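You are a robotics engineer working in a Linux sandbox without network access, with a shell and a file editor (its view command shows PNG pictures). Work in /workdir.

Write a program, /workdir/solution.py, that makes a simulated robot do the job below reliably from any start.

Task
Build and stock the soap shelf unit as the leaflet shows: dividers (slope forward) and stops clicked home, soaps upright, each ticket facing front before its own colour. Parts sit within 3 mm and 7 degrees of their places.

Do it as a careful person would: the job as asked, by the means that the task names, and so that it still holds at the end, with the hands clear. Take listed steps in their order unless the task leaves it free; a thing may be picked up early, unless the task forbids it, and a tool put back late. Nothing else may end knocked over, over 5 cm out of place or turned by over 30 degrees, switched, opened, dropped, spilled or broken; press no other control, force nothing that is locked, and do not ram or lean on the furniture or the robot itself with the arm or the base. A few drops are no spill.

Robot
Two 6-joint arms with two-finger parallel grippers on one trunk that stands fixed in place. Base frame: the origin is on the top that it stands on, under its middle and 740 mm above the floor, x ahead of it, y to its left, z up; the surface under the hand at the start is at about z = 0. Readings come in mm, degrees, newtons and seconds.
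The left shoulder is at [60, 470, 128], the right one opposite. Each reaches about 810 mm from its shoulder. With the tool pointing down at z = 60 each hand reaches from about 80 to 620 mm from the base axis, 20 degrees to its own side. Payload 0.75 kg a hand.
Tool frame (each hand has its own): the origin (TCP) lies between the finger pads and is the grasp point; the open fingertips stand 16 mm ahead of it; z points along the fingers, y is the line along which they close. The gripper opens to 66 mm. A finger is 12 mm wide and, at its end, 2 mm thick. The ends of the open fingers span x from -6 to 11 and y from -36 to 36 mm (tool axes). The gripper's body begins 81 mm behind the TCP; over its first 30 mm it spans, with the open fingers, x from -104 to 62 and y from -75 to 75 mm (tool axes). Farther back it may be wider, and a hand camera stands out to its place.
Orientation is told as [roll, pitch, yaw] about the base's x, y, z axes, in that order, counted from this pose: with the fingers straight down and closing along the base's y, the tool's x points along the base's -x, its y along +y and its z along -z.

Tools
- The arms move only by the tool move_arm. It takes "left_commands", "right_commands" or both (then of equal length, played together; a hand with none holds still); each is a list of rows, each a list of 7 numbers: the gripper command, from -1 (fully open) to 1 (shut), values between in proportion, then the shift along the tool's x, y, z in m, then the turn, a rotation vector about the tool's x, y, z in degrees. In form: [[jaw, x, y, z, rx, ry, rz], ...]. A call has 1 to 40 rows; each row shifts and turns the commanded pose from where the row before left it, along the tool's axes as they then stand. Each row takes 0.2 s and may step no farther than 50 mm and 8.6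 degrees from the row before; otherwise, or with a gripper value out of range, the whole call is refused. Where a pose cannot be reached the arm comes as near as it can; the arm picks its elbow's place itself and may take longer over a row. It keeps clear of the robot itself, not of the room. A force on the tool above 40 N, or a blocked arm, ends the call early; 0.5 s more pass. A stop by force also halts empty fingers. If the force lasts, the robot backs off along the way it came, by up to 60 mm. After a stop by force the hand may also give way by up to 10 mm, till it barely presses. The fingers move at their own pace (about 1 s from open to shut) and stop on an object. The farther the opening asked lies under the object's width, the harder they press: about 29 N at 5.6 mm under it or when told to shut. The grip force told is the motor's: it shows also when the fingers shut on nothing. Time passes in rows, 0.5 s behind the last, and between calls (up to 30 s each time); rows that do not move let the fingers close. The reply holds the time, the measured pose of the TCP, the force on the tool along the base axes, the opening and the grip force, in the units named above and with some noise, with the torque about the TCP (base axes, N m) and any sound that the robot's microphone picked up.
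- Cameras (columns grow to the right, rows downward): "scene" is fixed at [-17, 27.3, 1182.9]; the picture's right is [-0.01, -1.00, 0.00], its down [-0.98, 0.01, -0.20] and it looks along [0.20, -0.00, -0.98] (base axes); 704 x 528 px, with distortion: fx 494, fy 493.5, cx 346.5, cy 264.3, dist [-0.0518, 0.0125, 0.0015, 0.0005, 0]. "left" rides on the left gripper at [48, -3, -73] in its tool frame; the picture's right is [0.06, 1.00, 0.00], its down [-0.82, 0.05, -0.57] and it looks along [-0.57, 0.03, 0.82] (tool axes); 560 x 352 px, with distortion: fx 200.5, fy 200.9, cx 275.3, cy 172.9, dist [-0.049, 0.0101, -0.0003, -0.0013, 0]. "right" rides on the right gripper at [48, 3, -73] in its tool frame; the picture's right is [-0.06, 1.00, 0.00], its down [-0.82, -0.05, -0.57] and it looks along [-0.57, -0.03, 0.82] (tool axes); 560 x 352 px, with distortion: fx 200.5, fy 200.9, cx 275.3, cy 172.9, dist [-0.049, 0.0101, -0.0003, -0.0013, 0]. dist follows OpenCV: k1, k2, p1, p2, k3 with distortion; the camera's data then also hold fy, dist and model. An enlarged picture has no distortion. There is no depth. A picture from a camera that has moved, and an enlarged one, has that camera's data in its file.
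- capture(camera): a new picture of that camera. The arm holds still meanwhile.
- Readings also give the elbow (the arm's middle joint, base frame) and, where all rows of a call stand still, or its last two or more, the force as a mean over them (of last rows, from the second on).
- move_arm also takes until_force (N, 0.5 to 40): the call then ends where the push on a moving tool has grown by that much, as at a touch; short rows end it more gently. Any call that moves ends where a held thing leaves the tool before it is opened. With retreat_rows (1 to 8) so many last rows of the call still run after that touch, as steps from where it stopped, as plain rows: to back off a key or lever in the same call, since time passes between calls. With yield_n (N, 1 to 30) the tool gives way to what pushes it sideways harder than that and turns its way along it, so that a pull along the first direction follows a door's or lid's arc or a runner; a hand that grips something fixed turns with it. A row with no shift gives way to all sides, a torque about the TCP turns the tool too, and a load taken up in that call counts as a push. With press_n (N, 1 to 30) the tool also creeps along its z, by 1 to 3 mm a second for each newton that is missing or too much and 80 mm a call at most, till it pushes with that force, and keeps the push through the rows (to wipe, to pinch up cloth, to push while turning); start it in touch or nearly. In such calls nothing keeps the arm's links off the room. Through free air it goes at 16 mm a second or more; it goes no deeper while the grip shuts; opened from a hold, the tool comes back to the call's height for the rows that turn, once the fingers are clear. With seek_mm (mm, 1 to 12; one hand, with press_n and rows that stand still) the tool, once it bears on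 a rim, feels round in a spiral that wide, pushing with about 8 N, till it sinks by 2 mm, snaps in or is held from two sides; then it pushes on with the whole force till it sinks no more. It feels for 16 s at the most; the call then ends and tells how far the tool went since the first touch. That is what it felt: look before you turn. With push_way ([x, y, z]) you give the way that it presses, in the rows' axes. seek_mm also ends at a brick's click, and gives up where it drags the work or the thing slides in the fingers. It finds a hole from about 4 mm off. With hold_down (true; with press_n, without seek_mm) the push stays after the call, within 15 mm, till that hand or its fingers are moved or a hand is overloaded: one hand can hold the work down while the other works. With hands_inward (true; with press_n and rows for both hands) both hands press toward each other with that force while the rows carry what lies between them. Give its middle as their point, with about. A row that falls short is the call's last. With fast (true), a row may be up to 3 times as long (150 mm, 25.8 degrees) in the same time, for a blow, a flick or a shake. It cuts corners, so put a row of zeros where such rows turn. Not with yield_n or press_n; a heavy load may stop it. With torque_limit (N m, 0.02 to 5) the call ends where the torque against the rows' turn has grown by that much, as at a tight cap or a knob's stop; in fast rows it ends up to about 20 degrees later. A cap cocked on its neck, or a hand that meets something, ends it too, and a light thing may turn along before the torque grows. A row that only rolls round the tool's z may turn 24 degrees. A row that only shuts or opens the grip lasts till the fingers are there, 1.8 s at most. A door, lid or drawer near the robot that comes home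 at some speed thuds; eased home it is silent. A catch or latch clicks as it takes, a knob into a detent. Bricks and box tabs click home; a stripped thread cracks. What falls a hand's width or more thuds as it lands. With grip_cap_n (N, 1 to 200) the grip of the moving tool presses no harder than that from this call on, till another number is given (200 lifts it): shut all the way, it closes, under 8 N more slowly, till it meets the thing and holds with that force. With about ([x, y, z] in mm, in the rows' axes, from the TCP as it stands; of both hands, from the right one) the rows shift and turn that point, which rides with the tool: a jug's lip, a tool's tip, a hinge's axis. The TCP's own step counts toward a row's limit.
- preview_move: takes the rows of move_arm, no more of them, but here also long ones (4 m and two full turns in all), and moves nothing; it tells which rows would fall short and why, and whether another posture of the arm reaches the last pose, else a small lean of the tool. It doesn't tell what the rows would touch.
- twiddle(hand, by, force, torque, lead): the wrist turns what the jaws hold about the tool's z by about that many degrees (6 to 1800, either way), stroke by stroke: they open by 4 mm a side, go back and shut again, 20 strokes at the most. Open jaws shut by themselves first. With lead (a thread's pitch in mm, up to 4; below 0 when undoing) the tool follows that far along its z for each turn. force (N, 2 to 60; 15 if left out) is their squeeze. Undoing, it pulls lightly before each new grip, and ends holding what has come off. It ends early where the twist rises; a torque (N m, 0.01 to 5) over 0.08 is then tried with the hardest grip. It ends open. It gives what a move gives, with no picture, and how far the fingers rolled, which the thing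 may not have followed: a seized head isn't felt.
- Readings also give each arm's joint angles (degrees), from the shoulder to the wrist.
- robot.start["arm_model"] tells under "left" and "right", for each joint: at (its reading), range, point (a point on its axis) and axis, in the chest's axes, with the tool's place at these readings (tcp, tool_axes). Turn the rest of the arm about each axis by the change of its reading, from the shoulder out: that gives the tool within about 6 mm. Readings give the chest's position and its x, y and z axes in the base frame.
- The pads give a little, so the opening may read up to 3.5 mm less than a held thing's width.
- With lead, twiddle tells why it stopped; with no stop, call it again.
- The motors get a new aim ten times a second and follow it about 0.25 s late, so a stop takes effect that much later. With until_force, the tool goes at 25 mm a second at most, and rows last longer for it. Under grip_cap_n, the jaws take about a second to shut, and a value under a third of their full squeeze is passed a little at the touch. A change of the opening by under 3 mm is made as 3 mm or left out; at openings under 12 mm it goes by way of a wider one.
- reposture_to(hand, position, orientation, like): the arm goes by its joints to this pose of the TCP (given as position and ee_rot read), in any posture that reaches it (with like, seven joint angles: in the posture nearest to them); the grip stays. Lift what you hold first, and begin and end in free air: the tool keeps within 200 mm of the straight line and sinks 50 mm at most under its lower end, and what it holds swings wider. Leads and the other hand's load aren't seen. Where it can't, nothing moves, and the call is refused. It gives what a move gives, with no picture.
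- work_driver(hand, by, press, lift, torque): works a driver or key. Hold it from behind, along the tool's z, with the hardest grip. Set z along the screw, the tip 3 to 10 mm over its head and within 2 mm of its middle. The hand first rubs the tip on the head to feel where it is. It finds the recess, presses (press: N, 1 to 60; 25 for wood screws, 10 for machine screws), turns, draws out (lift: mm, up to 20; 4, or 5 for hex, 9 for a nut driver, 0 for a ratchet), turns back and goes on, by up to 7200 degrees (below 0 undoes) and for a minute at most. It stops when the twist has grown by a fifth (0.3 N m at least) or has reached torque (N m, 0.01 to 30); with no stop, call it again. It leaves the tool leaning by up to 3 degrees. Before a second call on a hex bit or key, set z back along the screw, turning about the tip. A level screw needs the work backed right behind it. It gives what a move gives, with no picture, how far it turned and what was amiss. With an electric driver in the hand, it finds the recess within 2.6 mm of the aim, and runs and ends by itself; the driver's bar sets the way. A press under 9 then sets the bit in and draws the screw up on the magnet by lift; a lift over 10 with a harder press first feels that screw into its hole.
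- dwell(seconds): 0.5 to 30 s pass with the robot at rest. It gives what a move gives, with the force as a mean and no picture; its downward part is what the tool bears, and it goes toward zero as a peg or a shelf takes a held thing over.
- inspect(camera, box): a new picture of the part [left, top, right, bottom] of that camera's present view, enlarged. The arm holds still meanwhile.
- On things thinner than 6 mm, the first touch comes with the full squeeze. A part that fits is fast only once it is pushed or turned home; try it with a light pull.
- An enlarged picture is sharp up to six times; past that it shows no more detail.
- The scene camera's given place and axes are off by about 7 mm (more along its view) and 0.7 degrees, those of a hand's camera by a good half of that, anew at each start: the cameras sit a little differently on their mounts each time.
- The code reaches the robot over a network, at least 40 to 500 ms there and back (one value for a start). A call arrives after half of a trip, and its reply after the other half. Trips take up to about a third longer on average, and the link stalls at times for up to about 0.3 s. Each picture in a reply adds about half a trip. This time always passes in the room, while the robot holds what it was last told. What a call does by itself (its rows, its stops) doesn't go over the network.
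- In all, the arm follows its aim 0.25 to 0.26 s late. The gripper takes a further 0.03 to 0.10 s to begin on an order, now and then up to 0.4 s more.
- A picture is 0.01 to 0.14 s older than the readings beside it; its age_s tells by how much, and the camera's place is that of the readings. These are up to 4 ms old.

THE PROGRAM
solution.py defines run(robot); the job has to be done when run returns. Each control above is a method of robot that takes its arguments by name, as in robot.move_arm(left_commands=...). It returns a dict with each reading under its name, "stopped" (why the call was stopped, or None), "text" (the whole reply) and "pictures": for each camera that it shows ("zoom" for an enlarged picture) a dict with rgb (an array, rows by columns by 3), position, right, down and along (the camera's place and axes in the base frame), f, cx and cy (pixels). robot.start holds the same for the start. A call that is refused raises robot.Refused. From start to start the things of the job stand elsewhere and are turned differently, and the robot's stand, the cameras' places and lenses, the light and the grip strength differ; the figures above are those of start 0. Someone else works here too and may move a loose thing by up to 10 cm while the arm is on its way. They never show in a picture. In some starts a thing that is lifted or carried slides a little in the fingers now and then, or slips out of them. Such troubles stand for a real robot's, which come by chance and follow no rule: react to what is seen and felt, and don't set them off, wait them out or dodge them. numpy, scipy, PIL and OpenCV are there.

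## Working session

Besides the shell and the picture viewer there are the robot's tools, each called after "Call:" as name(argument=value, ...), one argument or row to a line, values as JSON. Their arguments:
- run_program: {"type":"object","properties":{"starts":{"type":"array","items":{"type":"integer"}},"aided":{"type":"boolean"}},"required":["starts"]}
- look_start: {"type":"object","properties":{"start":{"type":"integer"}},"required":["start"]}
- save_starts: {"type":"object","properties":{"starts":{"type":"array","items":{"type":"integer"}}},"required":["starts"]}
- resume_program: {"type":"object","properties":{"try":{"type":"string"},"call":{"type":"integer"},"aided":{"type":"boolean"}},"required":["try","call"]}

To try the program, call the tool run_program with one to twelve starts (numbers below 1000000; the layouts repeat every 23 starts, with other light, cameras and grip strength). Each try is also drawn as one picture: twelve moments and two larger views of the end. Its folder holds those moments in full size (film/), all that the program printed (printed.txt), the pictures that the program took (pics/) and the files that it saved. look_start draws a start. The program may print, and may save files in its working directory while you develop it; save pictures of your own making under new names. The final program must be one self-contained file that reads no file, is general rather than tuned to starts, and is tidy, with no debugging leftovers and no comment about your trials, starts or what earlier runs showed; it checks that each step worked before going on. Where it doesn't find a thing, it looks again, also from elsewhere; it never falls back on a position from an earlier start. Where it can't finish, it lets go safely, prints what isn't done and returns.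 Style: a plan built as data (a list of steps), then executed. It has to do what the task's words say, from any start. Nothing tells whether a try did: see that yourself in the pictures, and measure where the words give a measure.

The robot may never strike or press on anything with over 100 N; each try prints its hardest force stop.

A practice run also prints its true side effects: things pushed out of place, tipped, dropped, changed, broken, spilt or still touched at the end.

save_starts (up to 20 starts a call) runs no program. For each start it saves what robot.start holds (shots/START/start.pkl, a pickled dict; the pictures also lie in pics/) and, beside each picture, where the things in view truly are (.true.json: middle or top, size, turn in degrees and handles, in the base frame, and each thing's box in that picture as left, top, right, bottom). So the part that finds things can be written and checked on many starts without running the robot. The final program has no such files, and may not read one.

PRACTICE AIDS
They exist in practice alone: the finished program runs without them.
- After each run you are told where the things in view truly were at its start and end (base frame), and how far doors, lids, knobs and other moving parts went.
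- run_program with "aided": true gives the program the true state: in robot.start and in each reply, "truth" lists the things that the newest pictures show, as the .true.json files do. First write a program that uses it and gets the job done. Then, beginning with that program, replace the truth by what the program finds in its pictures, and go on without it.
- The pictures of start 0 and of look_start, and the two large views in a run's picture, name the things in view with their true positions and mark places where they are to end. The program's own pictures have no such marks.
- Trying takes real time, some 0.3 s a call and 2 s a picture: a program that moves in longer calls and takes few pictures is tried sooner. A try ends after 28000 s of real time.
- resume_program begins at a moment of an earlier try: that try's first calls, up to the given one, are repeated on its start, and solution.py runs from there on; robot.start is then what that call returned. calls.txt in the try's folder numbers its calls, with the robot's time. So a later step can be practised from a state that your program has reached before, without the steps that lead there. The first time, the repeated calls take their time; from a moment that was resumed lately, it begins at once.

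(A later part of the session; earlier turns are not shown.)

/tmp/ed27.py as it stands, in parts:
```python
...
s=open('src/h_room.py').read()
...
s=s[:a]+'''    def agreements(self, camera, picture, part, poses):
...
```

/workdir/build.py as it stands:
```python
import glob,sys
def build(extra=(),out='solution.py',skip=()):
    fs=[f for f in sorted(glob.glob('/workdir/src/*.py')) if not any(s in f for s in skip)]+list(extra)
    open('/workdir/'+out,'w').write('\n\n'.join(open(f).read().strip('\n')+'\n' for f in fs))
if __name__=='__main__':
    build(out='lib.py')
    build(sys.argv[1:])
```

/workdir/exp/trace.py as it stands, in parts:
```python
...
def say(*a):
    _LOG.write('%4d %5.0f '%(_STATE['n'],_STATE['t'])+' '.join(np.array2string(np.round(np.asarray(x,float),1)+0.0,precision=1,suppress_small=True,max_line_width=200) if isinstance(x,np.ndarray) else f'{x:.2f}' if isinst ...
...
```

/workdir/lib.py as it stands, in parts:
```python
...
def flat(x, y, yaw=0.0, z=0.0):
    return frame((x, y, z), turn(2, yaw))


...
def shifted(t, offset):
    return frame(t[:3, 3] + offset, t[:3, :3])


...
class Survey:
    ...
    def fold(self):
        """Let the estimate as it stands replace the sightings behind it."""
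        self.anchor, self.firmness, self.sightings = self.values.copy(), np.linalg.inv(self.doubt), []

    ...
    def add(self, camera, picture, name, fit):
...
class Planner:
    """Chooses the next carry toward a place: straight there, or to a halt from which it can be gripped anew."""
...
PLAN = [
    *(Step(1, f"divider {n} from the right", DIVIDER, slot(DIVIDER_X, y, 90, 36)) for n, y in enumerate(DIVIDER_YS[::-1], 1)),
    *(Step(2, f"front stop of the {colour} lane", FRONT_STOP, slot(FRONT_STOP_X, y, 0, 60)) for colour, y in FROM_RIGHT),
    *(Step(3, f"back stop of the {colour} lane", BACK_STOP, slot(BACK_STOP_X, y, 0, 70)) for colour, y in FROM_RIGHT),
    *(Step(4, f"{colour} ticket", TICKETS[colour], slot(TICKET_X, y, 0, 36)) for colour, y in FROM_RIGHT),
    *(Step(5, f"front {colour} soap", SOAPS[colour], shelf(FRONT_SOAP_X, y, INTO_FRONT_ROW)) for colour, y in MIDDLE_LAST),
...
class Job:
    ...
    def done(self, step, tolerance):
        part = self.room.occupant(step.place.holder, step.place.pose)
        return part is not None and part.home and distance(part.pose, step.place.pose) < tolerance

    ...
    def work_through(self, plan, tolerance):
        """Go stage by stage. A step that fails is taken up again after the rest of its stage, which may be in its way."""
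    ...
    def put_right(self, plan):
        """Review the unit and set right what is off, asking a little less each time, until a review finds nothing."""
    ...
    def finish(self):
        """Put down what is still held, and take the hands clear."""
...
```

```bash
cd /workdir && cat src/i_planning.py src/j_handling.py
```

```text
# ---------------------------------------------------------------- choosing hands, grips and ways

@dataclass(frozen=True, eq=False)
class Grip:
    """A way to hold a part by its top: the width held, how far down, the openings before and after, the squeeze."""
    yaw: float
    width: float
    depth: float
    approach: float
    release: float
    newtons: float
    cost: float
    tool: np.ndarray = None

    def holds(self, width):
        return max(self.width - 4, 0.7) < width < self.width + 2


@dataclass(frozen=True, eq=False)
class Place:
    """Where a part is to be put, in any one of some rests. It comes in by the points of its way (x, z)
    and is lined up at the second; where it is held up, it is tried at further offsets (x, y)."""
    holder: str
    pose: np.ndarray
    way: tuple
    offsets: tuple
    rests: tuple = (HERE,)


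@dataclass(frozen=True, eq=False)
class Hop:
    part: Part
    side: str
    grip: Grip
    place: Place
    rest: np.ndarray
    cost: float

    @property
    def goal(self):
        return self.place.pose @ self.rest


def cheapest(hops):
    return min(filter(None, hops), key=lambda hop: hop.cost, default=None)


def spot_of(place):
    return (place.holder, *np.round(place.pose[:2, 3]))


TILTS = (-32, -24, -16, -10, -5, 0, 5, 10, 16, 24, 32, 40)
RIGHTING_TILTS = (-90, -70, -55, -45, 50, 60, 70, 90)
EITHER_FACE = (HERE, flat(0, 0, 180))
ONTO_TABLE = ((0, 40), (0, 16), (0, 0)), ((0, 0),)


@functools.cache
def grips_for(shape):
    """Grips on a part's top: across a plate's faces, or either way across a soap, which is squeezed gently.
    The steep grips near a soap's middle serve both while it lies and when it has been stood up."""
    if shape.kind == "soap":
        wide, narrow = Grip(0, shape.length, 17, WIDEST, shape.length + 5, 11, 0), Grip(90, shape.thickness, 17, 48, shape.thickness + 7, 11, 0.6)
        shallow = replace(wide, depth=6, approach=61, release=shape.length + 3, cost=2)
        kinds = [*itertools.product((wide, shallow, replace(shallow, depth=4, approach=59, cost=8), narrow), TILTS),
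                 *itertools.product((replace(kind, depth=33, release=kind.approach, cost=12) for kind in (wide, narrow)), RIGHTING_TILTS)]
    else:
        kinds = itertools.product([Grip(90, shape.thickness, 22 if shape is DIVIDER else 14, 16, 13, 200, 0)], TILTS)
    # Leaned away from its camera, the hand sees no side of what it holds.
    return [replace(kind, tool=tool_at((shape.height - kind.depth) * UP, kind.yaw + about, tilt) @ frame(-PINCH),
                    cost=kind.cost + (tilt / 16) ** 2 + min(max(-tilt, 0) / 5, 3) * (0.9 if shape.kind == "soap" else 0.3))
            for kind, tilt in kinds for about in (0, 180)]


def posture_cost(arm, tool, rise, firm):
    """How ill a tool frame, and the same one raised, suits an arm; inf beyond its reach. A stretched arm pushes askew."""
    span = max(arm.span(tool) + 4, arm.span(raised(tool, rise)))
    if span > arm.LONGEST:
        return np.inf
    q = arm.survey.joints(arm.side, tool)
    spare = min(np.min(q - JOINT_LOW), np.min(JOINT_HIGH - q), q[4] - 20)
    stretch = (max(span - 570, 0) / 25) ** 2 + firm * (max(arm.span(tool) - 545, 0) / 11) ** 2
    return np.inf if spare < 6 else stretch + max(25 - spare, 0) / 15 + (q[5] / 150) ** 2


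def crowding_cost(obstacles, tool, opening, leeway=0.0):
    """How near the hand comes to other things; inf where it would do more than brush them with a fingertip,
    or where the rest of it would use up more than some leeway of its margins."""
    tips = obstacles.clearance(moved(tool, fingers(opening, FINGER[:1])), 5.0)
    rest = obstacles.clearance(moved(tool, fingers(opening, FINGER[1:])), 12.0) - 4
    body = obstacles.clearance([(solid, tool) for solid in HAND_BODY], 24.0) - 8
    return np.inf if min(tips + 3, rest + leeway, body + leeway) < 0 else 4 * (1 - min(tips / 5, tips, rest / 8, body / 16)) ** 2


class Planner:
    """Chooses the next carry toward a place: straight there, or to a halt from which it can be gripped anew."""

    RELAY = 7.0

    def __init__(self, room):
        self.room = room
        self.mishaps = collections.Counter()

    def costs(self, part, pose, rise, taking, firm=False):
        """The cost of each hand and grip that a part is or could be in, while it stands at a frame in the room."""
        obstacles, costs, held = self.room.obstacles(part), {}, part.holder in SIDES
        for side, grip in [(part.holder, self.room.arms[part.holder].grip)] if held else itertools.product(SIDES, grips_for(part.shape)):
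            cost = posture_cost(self.room.arms[side], pose @ grip.tool, rise, firm)
            if cost < np.inf:
                cost += crowding_cost(obstacles, pose @ grip.tool, grip.approach if taking else grip.release, 3.0 * held)
            if cost < np.inf:
                costs[side, grip] = cost + grip.cost / 2
        return costs

    def arrivals(self, part, place, firm=False):
        """The costs at a place, for each of its rests. Unless it needs a firm push, a part may fall the last of its way."""
        pose = raised(self.room.frame_of(place.holder) @ place.pose, 0 if firm else place.way[-1][1])
        return [self.costs(part, pose @ rest, place.way[1][1], False, firm) for rest in place.rests]

    def best_hop(self, part, place, departures, arrivals):
        return cheapest(Hop(part, *key, place, rest, departures[key] + cost + 3 * (self.mishaps[part, key[0]] + self.mishaps[key]))
                        for rest, costs in zip(place.rests, arrivals) for key, cost in costs.items() if key in departures)

    def free_spots(self, part):
        """The best few spots of the table, between the arms, on which a part has room."""
        obstacles, worth = Obstacles(self.room.bodies(without=part) + self.room.surroundings), {}
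        for x, y in itertools.product(range(110, 260, 25), range(-330, 121, 30)):
            room = obstacles.clearance(placed(part.shape, flat(x, y)), 45.0)
            if room > 14:
                worth[x, y] = room - abs(y) / 6 - abs(x - 150) / 10
        spots = []
        for spot in sorted(worth, key=worth.get, reverse=True):
            if len(spots) < 5 and all(math.dist(spot, other) > 45 for other in spots):
                spots.append(spot)
        return spots

    def halts_for(self, part, slots):
        """Where a part can be gripped anew: a plate in a free slot, a soap on the table."""
        if part.shape.kind != "soap":
            return slots
        return [Place("table", flat(*spot, yaw), *ONTO_TABLE, EITHER_FACE) for spot in self.free_spots(part) for yaw in (0, 90)]

    def beds_for(self, part):
        """Where a soap that lies awkwardly has room to be laid anew."""
        obstacles = Obstacles(self.room.bodies(without=part) + self.room.surroundings)
        lie = shifted(part.pose, apply(part.pose, part.shape.middle) * (-1, -1, 0))
        beds = [flat(*spot, yaw) for spot in self.free_spots(part) for yaw in range(0, 360, 45)]
        return [Place("table", bed, *ONTO_TABLE, (lie,)) for bed in beds if obstacles.clearance(placed(part.shape, bed @ lie), 9) > 8]

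    def relay(self, part, departures, halts, arrivals):
        """The first carry of the cheapest way, by one of the halts, to one of the places whose costs are given."""
        hops = []
        for halt in halts:
            if first := self.best_hop(part, halt, departures, self.arrivals(part, halt)):
                onward = self.costs(part, self.room.frame_of(halt.holder) @ first.goal, 15, True)
                second = cheapest(self.best_hop(part, place, onward, costs) for place, costs in arrivals.items())
                hops.append(second and replace(first, cost=first.cost + second.cost + self.RELAY))
        return cheapest(hops)

    def next_hop(self, parts, place, slots):
        """The first carry of the cheapest way to bring one of the parts to a place."""
        departures = {part: self.costs(part, self.room.pose_of(part), 15, True) for part in parts}
        arrivals = {part: self.arrivals(part, place, part.shape.clicks) for part in parts}
        hop = cheapest(self.best_hop(part, place, departures[part], arrivals[part]) for part in parts if part.upright)
        if not hop or hop.cost > self.RELAY:
            hop = cheapest([hop] + [self.relay(part, departures[part], self.halts_for(part, slots), {place: arrivals[part]})
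                                    for part in parts])
        for part in parts:
            if not (hop or part.upright):
                stands = {halt: self.arrivals(part, halt) for halt in self.halts_for(part, slots)}
                hop = self.relay(part, departures[part], self.beds_for(part), stands)
        if not hop:
            raise Trouble("no hand reaches both the part and its place")
        return hop

    def onward_hop(self, arm, place, slots):
        """The best carry for a part already in a hand, if any: to its place, or else to a halt."""
        part, hops = arm.load, []
        for each in [place] + self.halts_for(part, slots):
            arrivals = self.arrivals(part, each, each is place and part.shape.clicks)
            surplus = self.RELAY * (each is not place) + 5 * self.mishaps[part, spot_of(each)]
            hops.append(self.best_hop(part, each, {(arm.side, arm.grip): surplus}, arrivals))
        return cheapest(hops)

    def side_view(self, arm):
        """Joint angles, if any, at which a parked hand sees the face of the plate in the other, well clear of everything."""
        other, views = self.room.partner(arm), []
        plate, obstacles = self.room.pose_of(other.load), Obstacles(self.room.obstacles().bodies + other.bodies(other.q))
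        for bearing, away in itertools.product(range(0, 360, 10), (150, 200, 250, 300)):
            heading = flat(*plate[:2, 3], bearing)
            tool, facing = heading @ tool_at((-away, 0, 140 + away / 3), 0, 45), abs(heading[:3, 0] @ plate[:3, 0])
            if facing > 0.4 and (cost := posture_cost(arm, tool, 0, False)) < np.inf:
                views.append((cost + away / 100 + 3 / facing, arm.joints(tool)))
        return next((q for _, q in sorted(views, key=lambda view: view[0])
                     if all(obstacles.clearance(arm.bodies(each), 41) > 40 for each in np.linspace(q, arm.q, 10, endpoint=False))), None)

    def route(self, arm, goal):
        """Joint angles up, across as low as is clear of everything, and down to a tool frame."""
        obstacles, start = self.room.obstacles(), arm.tool
        bodies = hand(max(arm.width, arm.opening)) + self.room.bodies_on(arm.side)
        heights = [apply(tool, arm.point)[2] for tool in (start, goal)]
        best = (-np.inf, None)
        lowest = min(heights) if distance(start, goal) < 80 else max(min(heights), SOAPS["green"].height + 20)
        for level in np.arange(lowest, max(*heights, 220) + 30, 15):
            up, over = (raised(tool, max(level - height, 0)) for tool, height in zip((start, goal), heights))
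            a, b = arm.joints(up), arm.joints(over)
            count = int(max(distance(up, over) / 15, np.abs(b - a).max() / 8)) + 1
            room = 18.0
            for q in np.linspace(a, b, count + 1):
                tool = self.room.survey.tool(arm.side, q)
                room = min(obstacles.clearance(moved(tool, bodies), room), apply(tool, arm.point)[2] - 10)
                if room <= best[0]:
                    break
            if room > best[0] + 1:
                best = (room, arm.line([up], 20) + [a, b, b] + arm.line([goal], 25, over))
            if best[0] >= 17:
                break
        return best[1]
# ---------------------------------------------------------------- taking and putting

IN_SLOT = (0.5, 1.0, 1.5)


def squared(held, width_axis):
    """A held part's frame in the tool, with the faces that the fingers press on set true between them."""
    across = held[:3, width_axis] * np.sign(held[1, width_axis])
    true = twist(np.r_[0, 0, 0, np.degrees(np.cross(across, (0, 1, 0)))])
    held = frame(PINCH) @ true @ frame(-PINCH) @ held
    return shifted(held, (0, -held[1, 3], 0))


class Handler:
    """Moves the hands about and picks parts up, looking before each grip."""

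    VIEWS = ((0, 70, 140, -80, 10), (-20, 80, 125, 0, 0), (-30, 70, 125, -45, 20))
    LOOKOUTS = (("right", 130, -60), ("right", 130, -280), ("right", 300, -400), ("right", 300, -170), ("left", 290, 40), ("left", 110, 170))
    AT_GRIP = (0.9, 0.9, 1.6, 1.3, 1.3, 0.8)

    def __init__(self, room, planner):
        self.room, self.planner = room, planner

    def park(self):
        for arm in self.room.arms.values():
            arm.park()

    def travel(self, arm, goal):
        for other in self.room.arms.values():
            if other is not arm or not arm.aim_known:
                other.park()
        arm.follow(self.planner.route(arm, goal))

    def cameras(self):
        """Cameras to search with in turn: the scene camera over the clear bench, then both from each lookout of a hand."""
        self.park()
        yield "scene"
        for side, x, y in self.LOOKOUTS:
            self.travel(self.room.arms[side], tool_at((x, y, 230)))
            yield from (side, "scene")

    def calibrate(self, arm):
        """Learn how an arm and its camera truly stand from a few views of the base."""
        for number, (x, y, z, yaw, tilt) in enumerate(self.VIEWS):
            self.travel(arm, tool_at(self.room.frame_of("base")[:3, 3] + (x, y * arm.outward, z), yaw * arm.outward, tilt))
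            if number == 0:
                self.room.first_look(arm.side)
            else:
                self.room.look(arm.side, "base")

    def locate(self, arm, part, doubt):
        """A resting part's frame as the hand's camera sees it; a soap may be off by some mm of doubt."""
        holder, picture = self.room.look(arm.side, part.holder)
        if part.shape.kind != "soap":
            return holder @ part.pose
        fit = self.room.fit_resting(arm.side, picture, part, holder @ part.pose, doubt)
        if not self.room.shows(arm.side, picture, part, fit):
            self.room.lose(part)
            self.room.find_soaps(arm.side)
            raise Trouble("a soap is not where it was")
        part.pose = slid_on_level(part.pose, inverse(holder) @ fit.pose, part.shape.middle)
        return raised(holder @ part.pose, (fit.pose - holder @ part.pose)[2, 3])

    def seek(self, hop, haunts):
        """Look whether a lost part stands in one of the fixtures' places between which it was carried."""
        arm, part = self.room.arms[hop.side], hop.part
        for name, pose in haunts:
            if name in FIXTURES and not self.room.occupant(name, pose):
                part.holder, part.pose, part.home = name, pose, False
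                self.travel(arm, raised(self.room.pose_of(part) @ hop.grip.tool, hop.grip.depth + 40))
                holder, picture = self.room.look(arm.side, name)
                slack = (4, 4, 4) if part.shape.kind == "soap" else IN_SLOT
                fit = self.room.fit_resting(arm.side, picture, part, holder @ pose, *slack)
                if self.room.shows(arm.side, picture, part, fit):
                    part.pose = inverse(holder) @ fit.pose if part.shape.kind == "soap" else pose
                    self.room.parts.append(part)
                    return

    def lay_down(self, arm):
        """Lower a part that cannot be stood anywhere onto the table, as it hangs, and let go of it."""
        part, obstacles = arm.load, self.room.obstacles()
        corners = apply(self.room.pose_of(part), part.shape.solids[0].corners)
        lowest = np.r_[corners[:, :2].mean(0), corners[:, 2].min() - 1]
        tools = [shifted(arm.tool, np.r_[spot, 0] - lowest) for spot in self.planner.free_spots(part)]
        if not tools:
            raise Trouble("the table has no free spot")
        tool = min(tools, key=lambda tool: posture_cost(arm, tool, 40, False) + crowding_cost(obstacles, tool, WIDEST))
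        self.travel(arm, raised(tool, 40))
        with contextlib.suppress(Trouble):
            arm.go(tool, step=5, free=False)
        arm.rest()
        arm.set_jaw(arm.width + 12)
        self.room.lose(part)
        arm.go(raised(arm.tool, 60), free=False)

    def take(self, hop):
        arm, part, grip = self.room.arms[hop.side], hop.part, hop.grip
        above = grip.depth + 12
        arm.opening = grip.approach
        self.travel(arm, raised(self.room.pose_of(part) @ grip.tool, above + 16))
        tool = self.locate(arm, part, 6 if part.holder == "table" else 2) @ grip.tool
        arm.go(raised(tool, above))
        tool = self.locate(arm, part, 2.5) @ grip.tool
        arm.settle(raised(tool, above), (1.5, 1.5, 3, 1.5, 1.5, 1.5))
        arm.go(tool, step=8)
        pose = self.locate(arm, part, 1)
        arm.settle(pose @ grip.tool, self.AT_GRIP)
        if part.holder in FIXTURES:
            self.room.survey.loosen(part.holder, *((1.5, 0.5) if part.holder == "rack" else (0.3, 0.15)))
        self.shut_on(arm, part, grip, pose)
        arm.go(raised(arm.tool, min(18, hop.place.way[0][1])), step=5, free=False)
        self.check_grip(arm)

    def shut_on(self, arm, part, grip, pose):
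        """Grip a part that stands at a frame in the room."""
        arm.rest()
        before = arm.tool
        arm.set_jaw(0, grip_cap_n=grip.newtons)
        if not grip.holds(arm.width):
            self.room.lose(part)
            raise Trouble(f"the fingers missed a {part.shape.kind}")
        part.holder, part.home, arm.load, arm.grip = arm.side, False, part, grip
        part.pose = squared(inverse(between(before, arm.tool, 0.5)) @ pose, int(grip.width == part.shape.length))

    def check_grip(self, arm):
        """Make sure that the part is still held."""
        part = arm.load
        if not arm.grip.holds(arm.width):
            self.room.lose(part)
            raise Trouble(f"a {part.shape.kind} slipped out")

    def note_seat(self, arm, held):
        """Take note of how the part sits in the fingers. If it has swivelled far, the carry has to be planned anew."""
        arm.load.pose = held
        if np.linalg.norm(untwist(arm.grip.tool @ held)[3:]) > 10:
            arm.grip = replace(arm.grip, tool=inverse(held))
            raise Trouble(f"a {arm.load.shape.kind} has swivelled in the fingers")

    def check_plate(self, arm, name):
        """See how a plate sits in the fingers. Their own camera sees it only on edge, so the other hand looks."""
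        other = self.room.partner(arm)
        if (view := self.planner.side_view(other)) is not None:
            arm.rest()
            with other.visit(view):
                held = self.room.find_across(other.side, arm.load, name)
            arm.read(other.reply)
            self.note_seat(arm, held)


class Placing:
    """One go at standing a held part in a place."""

    PUSHES = (12, 18, 24, 29, 34)
    AT_GATE = (1.1, 1.1, 2.5, 1.0, 1.0, 0.7)
    AT_REST = (1.0, 0.8, 1.6, 1.5, 1.5, 1.5)

    def __init__(self, handler, hop, final):
        self.handler, self.room, self.final = handler, handler.room, final
        self.arm, self.part, self.place = self.room.arms[hop.side], hop.part, hop.place
        self.goal, self.rest = hop.goal, hop.rest
        self.holder, self.offset = self.room.frame_of(hop.place.holder), (0, 0)

    def tool(self, x, z):
        """The tool's frame with the part at a point of its way."""
        return self.holder @ self.place.pose @ flat(*self.offset) @ frame((x, 0, z)) @ self.rest @ inverse(self.part.pose)

    def height(self):
        return -self.arm.miss(self.tool(0, 0))[2]

    def look(self):
        """Look at the place, and at how a soap sits in the fingers."""
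        arm = self.arm
        self.handler.check_grip(arm)
        self.holder, picture = self.room.look(arm.side, self.place.holder)
        if self.part.shape.kind == "soap":
            self.handler.note_seat(arm, self.room.find_held(arm.side, picture))

    def feel_to(self, x, z):
        """Make a move that something may hold up."""
        with contextlib.suppress(Trouble):
            self.arm.go(self.tool(x, z), step=5, free=False)
        if not self.arm.clicked:
            self.handler.check_grip(self.arm)

    def seat_plate(self):
        """Enter the slot; a plate that has to click is pushed, harder each time, until it does.
        The arm gives under load, so it takes a look to tell the slot from its rim."""
        arm, click = self.arm, self.final and self.part.shape.clicks
        self.feel_to(*self.place.way[-1])
        if self.height() > 3.5 or self.final:
            arm.push(5)
        if not arm.clicked:
            self.look()
        entered = self.height() < 5.5
        for newtons in self.PUSHES if click and entered else ():
            if arm.clicked or self.height() < -4:
                break
            arm.push(newtons)
        arm.rest()
        return arm.clicked or (entered and not click)

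    def lower_soap(self):
        """Go down stage by stage, as long as nothing holds the soap up."""
        for x, z in self.place.way[2:]:
            self.feel_to(x, z)
            self.look()
            if self.height() > z + 4.5:
                return False
        self.offset = (0, 0)
        self.arm.settle(self.tool(*self.place.way[-1]), self.AT_REST, free=False)
        self.arm.rest()
        return self.height() < 6

    def lead_in(self):
        """Bring the part into its place. A plate that was held up may have shifted in the fingers, so it is looked at."""
        start, gate = self.place.way[:2]
        soap = self.part.shape.kind == "soap"
        if distance(self.arm.tool, self.tool(*start)) > 15:
            self.handler.travel(self.arm, self.tool(*start))
        self.arm.clicked = False
        for offset in self.place.offsets:
            self.look()
            self.offset = offset
            self.arm.go(self.tool(*start), self.tool(*gate))
            self.look()
            self.arm.settle(self.tool(*gate), self.AT_GATE)
            if self.lower_soap() if soap else self.seat_plate():
                return
            self.feel_to(*gate)
            self.arm.go(self.tool(*start))
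            if not soap:
                self.handler.check_plate(self.arm, self.place.holder)
        raise Trouble(f"a {self.part.shape.kind} does not go into its place")

    def carry_out(self):
        """Stand the part in its place and let go. Unless it has clicked, see that it stays there."""
        arm, part = self.arm, self.part
        self.lead_in()
        arm.set_jaw(arm.grip.release)
        part.holder, part.pose, part.home, arm.load = self.place.holder, self.goal, arm.clicked or self.final, None
        if part.holder in FIXTURES:
            self.room.survey.loosen(part.holder, 0.3, 0.15)
        tool = arm.tool
        arm.go(raised(tool, 14), raised(tool, arm.grip.depth + 22), step=8, free=False)
        if part.shape.kind == "soap":
            self.handler.locate(arm, part, 2)
        elif part.home and not arm.clicked:
            holder, picture = self.room.look(arm.side, part.holder)
            part.home = self.room.fit_resting(arm.side, picture, part, holder @ part.pose, *IN_SLOT).share > 0.4
```

```bash
cd /workdir && cat src/k_job.py; cat mkresume.py; cat exp/go_on2.py; cat exp/trace.py
```

```text
# ---------------------------------------------------------------- the job

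@dataclass(frozen=True, eq=False)
class Step:
    """One part of the leaflet: its stage, its name, its shape and its place in the base."""
    stage: int
    name: str
    shape: Shape
    place: Place


AROUND_SLOT = ((0, 0), (0, 0), (0, 2), (0, -2), (1.5, 0), (-1.5, 0))
AROUND_LANE = ((0, 0), (-1.5, 0), (-1.5, 2), (-1.5, -2), (-3.5, 0), (1.5, 0))
INTO_FRONT_ROW = ((6, 68), (5, 59), (5, 40), (4, 15), (-0.5, 1.2))
INTO_BACK_ROW = ((14, 70), (-1.7, 60), (-1.7, 42), (0, 28), (0, 1.2))
WITHIN_LANE = ((0, 7), (0, 7), (0, 1.2))
FRONT_SOAP_X, BACK_SOAP_X = -12.0, 16.7


def slot(x, y, yaw, start):
    return Place("base", flat(x, y, yaw, SLOT_FLOOR), ((0, start), (0, 18), (0, 2.5)), AROUND_SLOT)


def shelf(x, y, way):
    return Place("base", flat(x, y, 0, DECK), way, AROUND_LANE, EITHER_FACE)


# The slots fill from the right, so that a free one is left in which a part can change hands.
# The middle soaps come last, so that only they have to be gripped between neighbours.
FROM_RIGHT = list(zip(COLOURS, LANES))[::-1]
MIDDLE_LAST = sorted(FROM_RIGHT, key=lambda lane: lane[1] == 0)
PLAN = [
    *(Step(1, f"divider {n} from the right", DIVIDER, slot(DIVIDER_X, y, 90, 36)) for n, y in enumerate(DIVIDER_YS[::-1], 1)),
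    *(Step(2, f"front stop of the {colour} lane", FRONT_STOP, slot(FRONT_STOP_X, y, 0, 60)) for colour, y in FROM_RIGHT),
    *(Step(3, f"back stop of the {colour} lane", BACK_STOP, slot(BACK_STOP_X, y, 0, 70)) for colour, y in FROM_RIGHT),
    *(Step(4, f"{colour} ticket", TICKETS[colour], slot(TICKET_X, y, 0, 36)) for colour, y in FROM_RIGHT),
    *(Step(5, f"front {colour} soap", SOAPS[colour], shelf(FRONT_SOAP_X, y, INTO_FRONT_ROW)) for colour, y in MIDDLE_LAST),
    *(Step(6, f"back {colour} soap", SOAPS[colour], shelf(BACK_SOAP_X, y, INTO_BACK_ROW)) for colour, y in MIDDLE_LAST),
]

RACK_SLOTS = [(part.shape.kind, Place("rack", part.pose, ((0, 68), (0, 17), (0, 2)), AROUND_SLOT)) for part in racked_parts()]
SLOTS = [(step.shape.kind, step.place) for step in PLAN] + RACK_SLOTS


class Job:
    """Works through the plan. After any trouble it takes stock of the bench before it tries again."""

    ATTEMPTS = 10
    AIMED, ACCEPTED, ALLOWED = 1.9, 2.7, 3.0

    def __init__(self, robot):
        self.room = Room(robot)
        self.planner = Planner(self.room)
        self.handler = Handler(self.room, self.planner)
        self.trouble = self.carry = None

    def attempt(self, action, *arguments):
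        """Whether an action went through without trouble."""
        try:
            if self.trouble:
                self.recover()
            self.trouble = None
            action(*arguments)
        except Trouble as trouble:
            self.trouble = trouble
        return not self.trouble

    def persist(self, action):
        if not any(self.attempt(action) for _ in range(3)):
            raise self.trouble

    def find_fixtures(self):
        for name in FIXTURES:
            if not any(self.room.find_fixture(camera, name) for camera in self.handler.cameras()):
                raise Trouble(f"the {name} was not found")

    def prepare(self):
        self.find_fixtures()
        for side in ("right", "left"):
            self.handler.calibrate(self.room.arms[side])
        self.handler.park()
        self.room.find_soaps("scene")

    def free_hands(self):
        """Make sure of what the hands hold, and open those that hold nothing."""
        for arm in self.room.arms.values():
            if arm.load:
                arm.set_jaw(0)
                with contextlib.suppress(Trouble):
                    self.handler.check_grip(arm)
            if arm.load is None and arm.opening == 0:
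                arm.set_jaw(arm.width + 12)

    def recover(self):
        """Draw back, look at the whole bench anew, and look for the part if one was lost."""
        self.free_hands()
        self.find_fixtures()
        self.handler.park()
        self.room.find_soaps("scene")
        if self.carry and self.is_missing(self.carry[0].part):
            self.handler.seek(*self.carry)
        self.carry = None

    def is_missing(self, part):
        """Whether a part was lost and has not turned up again."""
        known, needed = (sum(each.shape is part.shape for each in things) for things in (self.room.parts, PLAN))
        return part not in self.room.parts and known < needed

    def done(self, step, tolerance):
        part = self.room.occupant(step.place.holder, step.place.pose)
        return part is not None and part.home and distance(part.pose, step.place.pose) < tolerance

    def parts_for(self, step):
        """The parts that could go to a step's place. One that is in the base already comes first."""
        if step.shape.kind != "soap":
            self.room.find_soaps("scene")
        else:
            for camera in self.handler.cameras():
                self.room.find_soaps(camera)
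                if self.room.spares(step.shape) or self.room.occupant(step.place.holder, step.place.pose):
                    break
        spares, standing = self.room.spares(step.shape), self.room.occupant(step.place.holder, step.place.pose)
        if not (spares or standing):
            raise Trouble(f"no {step.shape.kind} was found")
        return [standing] if standing else [part for part in spares if part.holder == "base"] or spares

    def place_for(self, step):
        """A step's place. A soap that stands there already, a little off, need not leave its lane to be set right."""
        part = self.room.occupant(step.place.holder, step.place.pose)
        if part is None or part.shape.kind != "soap":
            return step.place
        return replace(step.place, way=WITHIN_LANE, offsets=((0, 0),), rests=(flat(0, 0, 180 * round(yaw_of(part.pose) / 180)),))

    def choose_hop(self, step):
        slots = [place for kind, place in SLOTS
                 if kind == step.shape.kind and place is not step.place and not self.room.occupant(place.holder, place.pose)]
        for arm in self.room.arms.values():
            if arm.load and arm.load.shape is step.shape and (hop := self.planner.onward_hop(arm, step.place, slots)):
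                return hop
            if arm.load:
                self.handler.lay_down(arm)
        return self.planner.next_hop(self.parts_for(step), self.place_for(step), slots)

    def advance(self, step):
        """Make one carry toward a step."""
        hop = self.choose_hop(step)
        self.carry = hop, [(hop.place.holder, hop.goal), (hop.part.holder, hop.part.pose)]
        try:
            if hop.part.holder != hop.side:
                self.handler.take(hop)
            Placing(self.handler, hop, hop.place.pose is step.place.pose).carry_out()
        except Trouble:
            self.planner.mishaps.update([(hop.part, hop.side), (hop.side, hop.grip), (hop.part, spot_of(hop.place))])
            raise
        self.carry = None

    def carry_out(self, step, tolerance):
        """Work at a step until its part is home, asking a little less with each carry."""
        for number in range(self.ATTEMPTS):
            if self.done(step, min(tolerance + 0.2 * max(number - 1, 0), self.ACCEPTED)):
                return
            self.attempt(self.advance, step)
        if not self.done(step, self.ALLOWED):
            raise Trouble(f"{step.name}: {self.trouble or 'it does not stay in its place'}")

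    def work_through(self, plan, tolerance):
        """Go stage by stage. A step that fails is taken up again after the rest of its stage, which may be in its way."""
        for _, stage in itertools.groupby(plan, key=lambda step: step.stage):
            steps = list(stage)
            for step in steps:
                with contextlib.suppress(Trouble):
                    self.carry_out(step, tolerance)
            for step in steps:
                self.carry_out(step, self.ACCEPTED)

    def review(self):
        """Measure all the soaps once more, in case one was pushed by the next. Each counts by its best view."""
        base = self.room.frame_of("base")
        arm = self.room.arms["left" if base[1, 3] > 30 else "right"]
        shares = {part: 0.45 for part in self.room.parts if part.shape.kind == "soap" and part.holder == "base"}
        for y in (-35, 35):
            self.handler.travel(arm, tool_at(base[:3, 3] + (30, y, 145)))
            seen, picture = self.room.look(arm.side, "base")
            for part in shares:
                fit = self.room.fit_resting(arm.side, picture, part, seen @ part.pose, 1.5, rise=0.3)
                if fit.share > shares[part]:
                    shares[part], part.pose = fit.share, slid_on_level(part.pose, inverse(seen) @ fit.pose, part.shape.middle)

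    def put_right(self, plan):
        """Review the unit and set right what is off, asking a little less each time, until a review finds nothing."""
        for tolerance in np.linspace(self.AIMED + 0.3, self.ACCEPTED, 3):
            self.persist(self.review)
            if all(self.done(step, tolerance) for step in plan):
                return
            self.work_through(plan, tolerance)
        self.persist(self.review)

    def finish(self):
        """Put down what is still held, and take the hands clear."""
        self.free_hands()
        self.handler.park()
        for arm in self.room.arms.values():
            if arm.load:
                self.handler.lay_down(arm)
        self.handler.park()


def run(robot):
    job = Job(robot)
    try:
        job.persist(job.prepare)
        job.work_through(PLAN, job.AIMED)
        job.put_right(PLAN)
    except Trouble as trouble:
        print(f"Stopped early: {trouble}.")
    for _ in range(3):
        with contextlib.suppress(Trouble):
            job.finish()
            break
    undone = [step.name for step in PLAN if not job.done(step, job.ALLOWED)]
    print(f"Not done: {', '.join(undone)}." if undone else "The unit is built and stocked.")
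"""python3 mkresume.py 016_start8 303 exp/body.py : dev build that restores the logged state and calls body(job)"""
import sys,pickle,base64,zlib,numpy as np
sys.path.insert(0,'/workdir')
from build import build
import glob
d,n,body=sys.argv[1],int(sys.argv[2]),sys.argv[3]
L=pickle.load(open(glob.glob('/workdir/runs/%s'%d)[0]+'/log.pkl','rb'))
st=dict(L[0][2]);st.pop('truth',None)
st['pictures']={k:dict(p,rgb=np.zeros((4,4,3),np.uint8)) for k,p in st['pictures'].items()}
blob=base64.b64encode(zlib.compress(pickle.dumps((st,L[n][3])))).decode()
open('/tmp/resume_part.py','w').write('''
import base64 as _b64, zlib as _zl
_ST,_S=_pk.loads(_zl.decompress(_b64.b64decode(%r)))
def _restored(robot):
    robot.start=_ST;_STATE['log'][0]=('start',{},dict(_ST,pictures={n:{a:b for a,b in p.items() if a!='rgb'} for n,p in _ST['pictures'].items()}),None)
    job=Job(robot);R=job.room;S=_S
    R.survey.values=S['values'].copy();R.survey.doubt=S['doubt'].astype(float);R.survey.fixtures=S['fixtures'];R.survey.fold()
    sh=lambda k:TICKETS[k[1:]] if k[0]=='T' else SOAPS[k[1:]] if k[0]=='S' else globals()[k]
    R.parts=[Part(sh(k),h,p.copy(),home) for k,h,p,home in S['parts']]
    for h,a in R.arms.items():
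        for k,v in S['arms'][h].items(): setattr(a,k,v)
        a.grip=a.grip and Grip(**a.grip);a.load=next((p for p in R.parts if p.holder==h),None);a.aim_known=True
    R.surroundings=keep_outs(R.frame_of('base'),R.frame_of('rack'))
    return job
'''%blob+open(body).read()+'''
def _run(robot): body(_restored(robot))
''')
build(out='lib.py');build(['exp/trace.py','/tmp/resume_part.py'])
def body(job):
    try:
        job.work_through(PLAN[:10],job.AIMED)
    except Trouble as t: say('STOP',t)
    job.finish()
import pickle as _pk, time as _tm, traceback as _tb
_LOG=open('log.txt','w');_STATE={'n':0,'t':0.0,'job':None,'log':[],'truth':None}
def say(*a):
    _LOG.write('%4d %5.0f '%(_STATE['n'],_STATE['t'])+' '.join(np.array2string(np.round(np.asarray(x,float),1)+0.0,precision=1,suppress_small=True,max_line_width=200) if isinstance(x,np.ndarray) else f'{x:.2f}' if isinstance(x,float) else str(x) for x in a)+'\n');_LOG.flush()
def _shape(s): return next((n for n,v in dict(DIVIDER=DIVIDER,FRONT_STOP=FRONT_STOP,BACK_STOP=BACK_STOP,**{'T'+k:v for k,v in TICKETS.items()},**{'S'+k:v for k,v in SOAPS.items()}).items() if v is s))
def _snap():
    j=_STATE['job']
    if j is None: return None
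    R=j.room
    return dict(values=R.survey.values.copy(),doubt=R.survey.doubt.astype(np.float32),fixtures=set(R.survey.fixtures),parts=[(_shape(p.shape),p.holder,p.pose.copy(),p.home) for p in R.parts],arms={s:dict(q=a.q.copy(),aim=a.aim.copy(),width=a.width,opening=a.opening,leads=a.leads.copy(),parked=a.parked,grip=a.grip and dict(a.grip.__dict__)) for s,a in R.arms.items()})
class Recorder:
    def __init__(s,r): s._r=r;s.start=r.start;s.Refused=r.Refused;s._add('start',{},r.start)
    def _add(s,name,k,r):
        c=dict(r)
        if isinstance(c.get('pictures'),dict): c['pictures']={n:{a:b for a,b in p.items() if a!='rgb'} for n,p in c['pictures'].items()}
        _STATE['t']=c.get('time',_STATE['t']);_STATE['truth']=c.get('truth') or _STATE['truth']
        if name=='move_arm':
            if r['stopped'] or r.get('heard') or 'out of reach' in r['text']: say('  !!',r['stopped'],r.get('heard'),[l for l in r['text'].split('\n') if 'reach' in l or 'short' in l])
            c.pop('text');k={a:(np.array(b,np.float32) if 'commands' in a else b) for a,b in k.items()}
        _STATE['log'].append((name,k,c,_snap() if name!='move_arm' else None))
    def __getattr__(s,name):
        f=getattr(s._r,name)
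        def g(**k):
            r=f(**k);_STATE['n']+=1;s._add(name,k,r);return r
        return g
def _wrap(cls,name,after=None,before=None):
    if not hasattr(cls,name): return
    f=getattr(cls,name)
    def g(*a,**k):
        c=before(*a,**k) if before else None
        try: r=f(*a,**k)
        except Trouble as e:
            if not getattr(e,'said',0): say('TROUBLE',name,e);e.said=1
            raise
        if after: after(r,c,*a,**k)
        return r
    setattr(cls,name,g)
def _gname(g,shape):
    return '%d/%.0f/%.0f'%(g.width,g.depth,math.degrees(math.asin(-g.tool[2,0])))+' yaw %.0f'%yaw_of(g.tool@frame((0,0,0),DOWN))
def _true(part,R,pose=None):
    T=_STATE['truth']
    if not T: return ''
    c=apply(R.pose_of(part) if pose is None else R.frame_of(part.holder)@pose,(0,0,part.shape.height/2));m=min((t for t in T if part.shape.kind in t['name']),key=lambda t:np.linalg.norm(t['centre']-c),default=None)
    return '' if m is None or np.linalg.norm(m['centre']-c)>40 else 'true-believed %s yaw %s tilt %s'%(np.round(m['centre']-c,1),m['yaw'],m['tilt'])
_wrap(Job,'__init__',lambda r,c,j,*a:_STATE.update(job=j))
_wrap(Job,'carry_out',lambda r,c,j,s,t:c and say('STEP END',s.name),lambda j,s,t:not j.done(s,t) and (say('STEP',s.name) or 1))
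_wrap(Planner,'next_hop',lambda h,c,p,*a,**k:say('HOP',h.side,h.part.holder,h.part.pose[:2,3],'->',h.place.holder,h.place.pose[:2,3],_gname(h.grip,h.part.shape),float(h.cost)))
_wrap(Room,'fit_fixture',lambda f,c,R,cam,p,n,*a:say('  fit',cam,n,untwist(inverse(R.survey.predict(cam,p,n)[0])@f.pose),f.seen,float(f.share)))
_wrap(Room,'fit_part',lambda f,c,R,cam,p,part,d,pose=None,**k:say('  part' if part.holder not in SIDES else '   side',part.shape.kind,untwist(inverse(R.pose_of(part) if pose is None else pose)@f.pose),f.seen,float(f.share),float(f.proof),_true(part,R)))
_wrap(Room,'fit_fingers',lambda f,c,R,s,w:say('  fingers',s,f.seen,f.share,R.survey.mount(s)[:3,3]))
_wrap(Room,'find_soaps',lambda f,c,R,*a,**k:say('soaps',[(_shape(p.shape)[1],*p.pose[:2,3].round().astype(int).tolist(),round(yaw_of(p.pose)) if p.upright else 'lies %s'%p.pose[2:,:3].round().tolist()) for p in R.parts if p.holder=='table']))
_wrap(Arm,'settle',lambda r,c,a,t,*x,**k:say('  settle',_STATE['n']-c[1],c[0],'->',a.miss(t)),lambda a,t,*x,**k:(a.miss(t),_STATE['n']))
_wrap(Arm,'go',lambda r,c,a,*t,**k:say('  go',a.miss(t[-1])))
_wrap(Handler,'travel',lambda r,c,h,a,t:say('  travel',a.miss(t)))
_wrap(Arm,'push',lambda r,c,a,n:say('  push',n,untwist(inverse(c)@a.tool),np.array(a.reply[a.side+'_ft_force'])),lambda a,n:a.tool)
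_wrap(Arm,'set_jaw',lambda r,c,a,o,**k:say('  jaw',o,a.width,a.reply[a.side+'_gripper_force'],untwist(inverse(c)@a.tool)),lambda a,o,**k:a.tool)
_wrap(Handler,'take',lambda r,c,h,hop:say('  held',untwist(hop.grip.tool@hop.part.pose)))
_wrap(Room,'find_held',lambda h,c,R,side,p:say('  hold %.1f'%R.arms[side].width,untwist(inverse(R.arms[side].load.pose)@h),'%.1fs'%(_tm.process_time()-c),_true(R.arms[side].load,R,h)),lambda *a:_tm.process_time())
_wrap(Room,'find_across',lambda h,c,R,side,part,n:(say('  ACROSS',part.shape.kind,untwist(inverse(part.pose)@h),_true(part,R,h)),_STATE['log'][-1][3].update(across=1,parked={s:a.parked for s,a in R.arms.items()})))
_wrap(Planner,'side_view',lambda q,c,*a:q is None and say('NO SIDE VIEW'))
_wrap(Room,'lose',None,lambda R,p:say('LOSE',_shape(p.shape),p.holder,R.pose_of(p)[:3,3]))
_wrap(Placing,'regrip',lambda r,c,p:say('  regripped',untwist(inverse(c)@p.part.pose)),lambda p:say('  REGRIP') or p.part.pose)
_wrap(Placing,'look',lambda r,c,p:p.part.shape.kind!='soap' and p.height()<14 and say('  height',float(c),'->',float(p.height())),lambda p:p.height())
_wrap(Placing,'seat_plate',lambda r,c,p:say('  seat',r,p.offset,float(p.height())))
_wrap(Placing,'lower_soap',lambda r,c,p:say('  seat',r,p.offset,float(p.height())))
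_wrap(Placing,'carry_out',lambda r,c,p:say('  put',untwist(inverse(p.place.pose)@p.part.pose)))
_wrap(Job,'review',lambda r,c,j:say('REVIEW',[(s.name[0]+s.shape.material[0],*(p.pose-s.place.pose)[:2,3].round(1).tolist()) for s in PLAN[-6:] if (p:=j.room.occupant('base',s.place.pose))]))
_wrap(Handler,'seek',lambda r,c,h,hop,x:say('SEEK',hop.part in h.room.parts,hop.part.holder));_wrap(Handler,'lay_down',None,lambda h,a:say('LAY DOWN'))
_wrap(Room,'shows',lambda r,c,R,cam,p,part,f:r or say('NOT SHOWN',float(f.share),float(R.agreement(cam,p,part,f.pose)) if part.shape.kind=='soap' else ''))
_wrap(Job,'prepare');_wrap(Job,'advance');_wrap(Job,'recover',None,lambda j:say('RECOVER'))
_wrap(Planner,'onward_hop',lambda h,c,p,*a,**k:h and say('ONWARD',h.side,'->',h.place.holder,h.place.pose[:2,3]))
_run=run
def run(robot):
    t0=_tm.time()
    try: _run(Recorder(robot))
    except Exception: say(_tb.format_exc());print(_tb.format_exc()[-400:])
    finally:
        say('END real %.0f cpu %.0f'%(_tm.time()-t0,_tm.process_time()));_STATE['log'].append(('end',{},{},_snap()));_pk.dump(_STATE['log'],open('log.pkl','wb'))
```

```bash
cd /workdir && grep -n "STEP\|HOP" runs/029_start71/log.txt | grep -v END | head -60; grep -n "soaps" runs/029_start71/log.txt | sed -n 9,16p; sed -n 1,8p runs/029_start71/calls.txt
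```

```text
40:  31    56 STEP divider 1 from the right
42:  32    56 HOP left rack [130.   0.] -> base [ 9.1 96. ] 4/22/-0 yaw -90 7.53
67:  54    98 HOP right base [ 9.1 96. ] -> base [  9.1 -96. ] 4/22/-0 yaw -90 0.28
96:  77   143 STEP divider 2 from the right
98:  78   143 HOP left rack [166.   0.] -> base [ 9.1 96. ] 4/22/-0 yaw -90 7.58
123:  99   182 HOP right base [ 9.1 96. ] -> base [  9.1 -32. ] 4/22/-0 yaw -90 0.31
152: 122   227 STEP divider 3 from the right
154: 123   227 HOP left rack [202.   0.] -> base [ 9.1 96. ] 4/22/-0 yaw -90 7.61
179: 145   267 HOP right base [ 9.1 96. ] -> base [ 9.1 32. ] 4/22/-0 yaw -90 0.33
207: 169   310 STEP divider 4 from the right
209: 170   310 HOP left rack [238.   0.] -> base [ 9.1 96. ] 4/22/-0 yaw -90 0.29
237: 192   352 STEP front stop of the orange lane
239: 193   352 HOP right rack [ 40. -64.] -> base [-28. -64.] 4/14/10 yaw 90 9.21
267: 220   403 STEP front stop of the pink lane
269: 221   403 HOP left rack [40.  0.] -> base [-28.  64.] 4/14/-0 yaw -90 11.03
294: 243   444 HOP right base [-28.  64.] -> base [-28.   0.] 4/14/-0 yaw 90 0.87
322: 269   490 STEP front stop of the green lane
324: 270   490 HOP left rack [40. 64.] -> base [-28.  64.] 4/14/-5 yaw -90 12.60
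352: 292   532 STEP back stop of the orange lane
354: 293   532 HOP right rack [ 80. -64.] -> base [ 33.2 -64. ] 4/14/16 yaw 90 2.56
383: 321   587 STEP back stop of the pink lane
385: 322   587 HOP left rack [80.  0.] -> base [33.2  0. ] 4/14/24 yaw -90 5.62
414: 347   632 STEP back stop of the green lane
416: 348   632 HOP left rack [80. 64.] -> base [33.2 64. ] 4/14/-5 yaw 90 6.90
445: 373   675 STEP orange ticket
447: 374   675 HOP left rack [ 0. 64.] -> base [-57.1  64. ] 3/14/-5 yaw -90 9.29
492: 413   740 HOP right base [-57.1  64. ] -> base [-57.1 -64. ] 3/14/-0 yaw 90 0.06
520: 438   786 STEP pink ticket
522: 439   786 HOP left rack [  0. -64.] -> base [-57.1   0. ] 3/14/10 yaw -90 0.92
550: 463   829 STEP green ticket
552: 464   829 HOP left rack [0. 0.] -> base [-57.1  64. ] 3/14/-0 yaw -90 0.04
580: 486   865 STEP front orange soap
582: 488   873 HOP right table [ 331.  -439.7] -> base [-12. -64.] 54/17/-0 yaw 180 0.44
618: 513   914 STEP front green soap
620: 515   919 HOP right table [ 373.2 -343.1] -> base [-12.  64.] 54/17/-0 yaw 180 0.25
656: 542   962 STEP front pink soap
658: 544   968 HOP right table [ 303.1 -285.2] -> base [-12.   0.] 27/17/-0 yaw 90 0.83
694: 571  1010 STEP back orange soap
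696: 573  1017 HOP right table [427.  -66.4] -> base [ 16.7 -64. ] 54/17/-0 yaw 180 0.56
732: 600  1061 STEP back green soap
734: 602  1067 HOP right table [ 177.9 -262.8] -> base [16.7 64. ] 54/17/-0 yaw 180 0.58
770: 631  1115 STEP back pink soap
772: 633  1120 HOP right table [  80.7 -113.1] -> base [16.7  0. ] 54/6/-0 yaw 0 4.43
238: 193   352 soaps [('g', 373, -343, 161), ('g', 178, -263, 171), ('p', 81, -113, 93), ('p', 303, -285, 13), ('o', 427, -66, 141), ('o', 331, -440, 102)]
268: 221   403 soaps [('g', 373, -343, 161), ('g', 178, -263, 171), ('p', 81, -113, 93), ('p', 303, -285, 13), ('o', 427, -66, 141), ('o', 331, -440, 102)]
293: 243   444 soaps [('g', 373, -343, 161), ('g', 178, -263, 171), ('p', 81, -113, 93), ('p', 303, -285, 13), ('o', 427, -66, 141), ('o', 331, -440, 102)]
323: 270   490 soaps [('g', 373, -343, 161), ('g', 178, -263, 171), ('p', 81, -113, 93), ('p', 303, -285, 13), ('o', 427, -66, 141), ('o', 331, -440, 102)]
353: 293   532 soaps [('g', 373, -343, 161), ('g', 178, -263, 171), ('p', 81, -113, 93), ('p', 303, -285, 13), ('o', 427, -66, 141), ('o', 331, -440, 102)]
384: 322   587 soaps [('g', 373, -343, 161), ('g', 178, -263, 171), ('p', 81, -113, 93), ('p', 303, -285, 13), ('o', 427, -66, 141), ('o', 331, -440, 102)]
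415: 348   632 soaps [('g', 373, -343, 161), ('g', 178, -263, 171), ('p', 81, -113, 93), ('p', 303, -285, 13), ('o', 427, -66, 141), ('o', 331, -440, 102)]
446: 374   675 soaps [('g', 373, -343, 161), ('g', 178, -263, 171), ('p', 81, -113, 93), ('p', 303, -285, 13), ('o', 427, -66, 141), ('o', 331, -440, 102)]
1 4.1 s move_arm
2 5.1 s reposture_to
3 8.7 s move_arm
4 9.8 s reposture_to
5 10.0 s capture
6 10.7 s inspect
7 11.6 s capture
8 12.1 s inspect
```

```bash
cd /workdir && cat > exp/moved1.py <<'EOF'
def body(job):
    R=job.room;plan=Planner.next_hop;seen=set()
    fix={PLAN[11].place:('rack',(30,-35,5)),PLAN[12].place:('base',(-25,30,4))}
    soap=dict(zip([s.place for s in PLAN[13:]],[(18,0,0),(-40,40,20),(-70,-60,0),(8,10,15),(0,35,0),(30,-10,40)]))
    def next_hop(self,parts,place,slots):
        if place not in seen:
            seen.add(place)
            if place in fix:
                n,d=fix[place];R.survey.values[R.survey.FIRST[n]:][:3]+=d;R.survey.fold();say('CORRUPT',n,d)
            if place in soap:
                p=plan(self,parts,place,slots).part;x,y,a=soap[place]
                p.pose=shifted(p.pose@flat(0,0,a),(x,y,0));parts=[p];say('CORRUPT soap',soap[place])
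        return plan(self,parts,place,slots)
    Planner.next_hop=next_hop
    try:
        job.work_through(PLAN,job.AIMED);job.put_right(PLAN)
    except Trouble as t: say('STOP',t)
    job.finish();print([s.name for s in PLAN if not job.done(s,3)])
EOF
sed -n 437,441p runs/029_start71/calls.txt; python3 mkresume.py 029_start71 439 exp/moved1.py
```

```text
437 785.7 s move_arm
438 786.0 s capture
439 786.8 s capture
440 793.9 s move_arm
441 799.4 s move_arm
```

Call:
resume_program(
  try="029_start71",
  call=439,
)

```text
start 71: the program ran to its end; ended at 1366 s after 320 calls; force stops 0; side effects: none; picture: runs/031_start71/film.png
truly, at the start (base frame, mm): green price ticket middle [199.0, 173.0, 23.0], turned -89.0 degrees; green soap carton middle [180.0, -264.0, 42.0], turned 80.0 degrees; green soap carton middle [374.0, -346.0, 42.0], turned -109.0 degrees; pink price ticket middle [201.0, 109.0, 23.0], turned -89.0 degrees; pink soap carton middle [84.0, -113.0, 42.0], turned 2.0 degrees; pink soap carton middle [306.0, -287.0, 42.0], turned 103.0 degrees; orange price ticket middle [197.0, 237.0, 23.0], turned -89.0 degrees; orange soap carton middle [431.0, -69.0, 42.0], turned 51.0 degrees; orange soap carton middle [331.0, -442.0, 42.0], turned 11.0 degrees; divider middle [329.0, 177.0, 35.0], turned -179.0 degrees; divider middle [365.0, 178.0, 35.0], turned -179.0 degrees; divider middle [401.0, 179.0, 35.0], turned -179.0 degrees; divider middle [437.0, 180.0, 35.0], turned -179.0 degrees; front stop middle [237.0, 238.0, 23.0], turned -89.0 degrees; back stop middle [285.0, 240.0, 36.0], turned -89.0 degrees; front stop middle [239.0, 174.0, 23.0], turned -89.0 degrees
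truly, at the end (base frame, mm): green price ticket middle [226.0, -36.0, 26.0], turned -90.0 degrees; green soap carton middle [299.0, -36.0, 60.0], turned 90.0 degrees; green soap carton middle [271.0, -36.0, 60.0], turned -91.0 degrees; pink price ticket middle [226.0, -100.0, 26.0], turned -90.0 degrees; pink soap carton middle [300.0, -100.0, 60.0], turned -90.0 degrees; pink soap carton middle [270.0, -100.0, 60.0], turned 90.0 degrees; orange price ticket middle [227.0, -164.0, 26.0], turned -90.0 degrees; orange soap carton middle [299.0, -164.0, 60.0], turned 90.0 degrees; orange soap carton middle [271.0, -163.0, 60.0], turned 90.0 degrees; divider middle [292.0, -196.0, 38.0], turned -90.0 degrees; divider middle [292.0, -132.0, 38.0], turned -90.0 degrees; divider middle [292.0, -68.0, 38.0], turned -90.0 degrees; divider middle [292.0, -4.0, 38.0], turned -90.0 degrees; front stop middle [255.0, -36.0, 26.0], turned -90.0 degrees; back stop middle [323.0, -36.0, 39.0], turned -90.0 degrees; front stop middle [255.0, -100.0, 26.0], turned -90.0 degrees
[]
```

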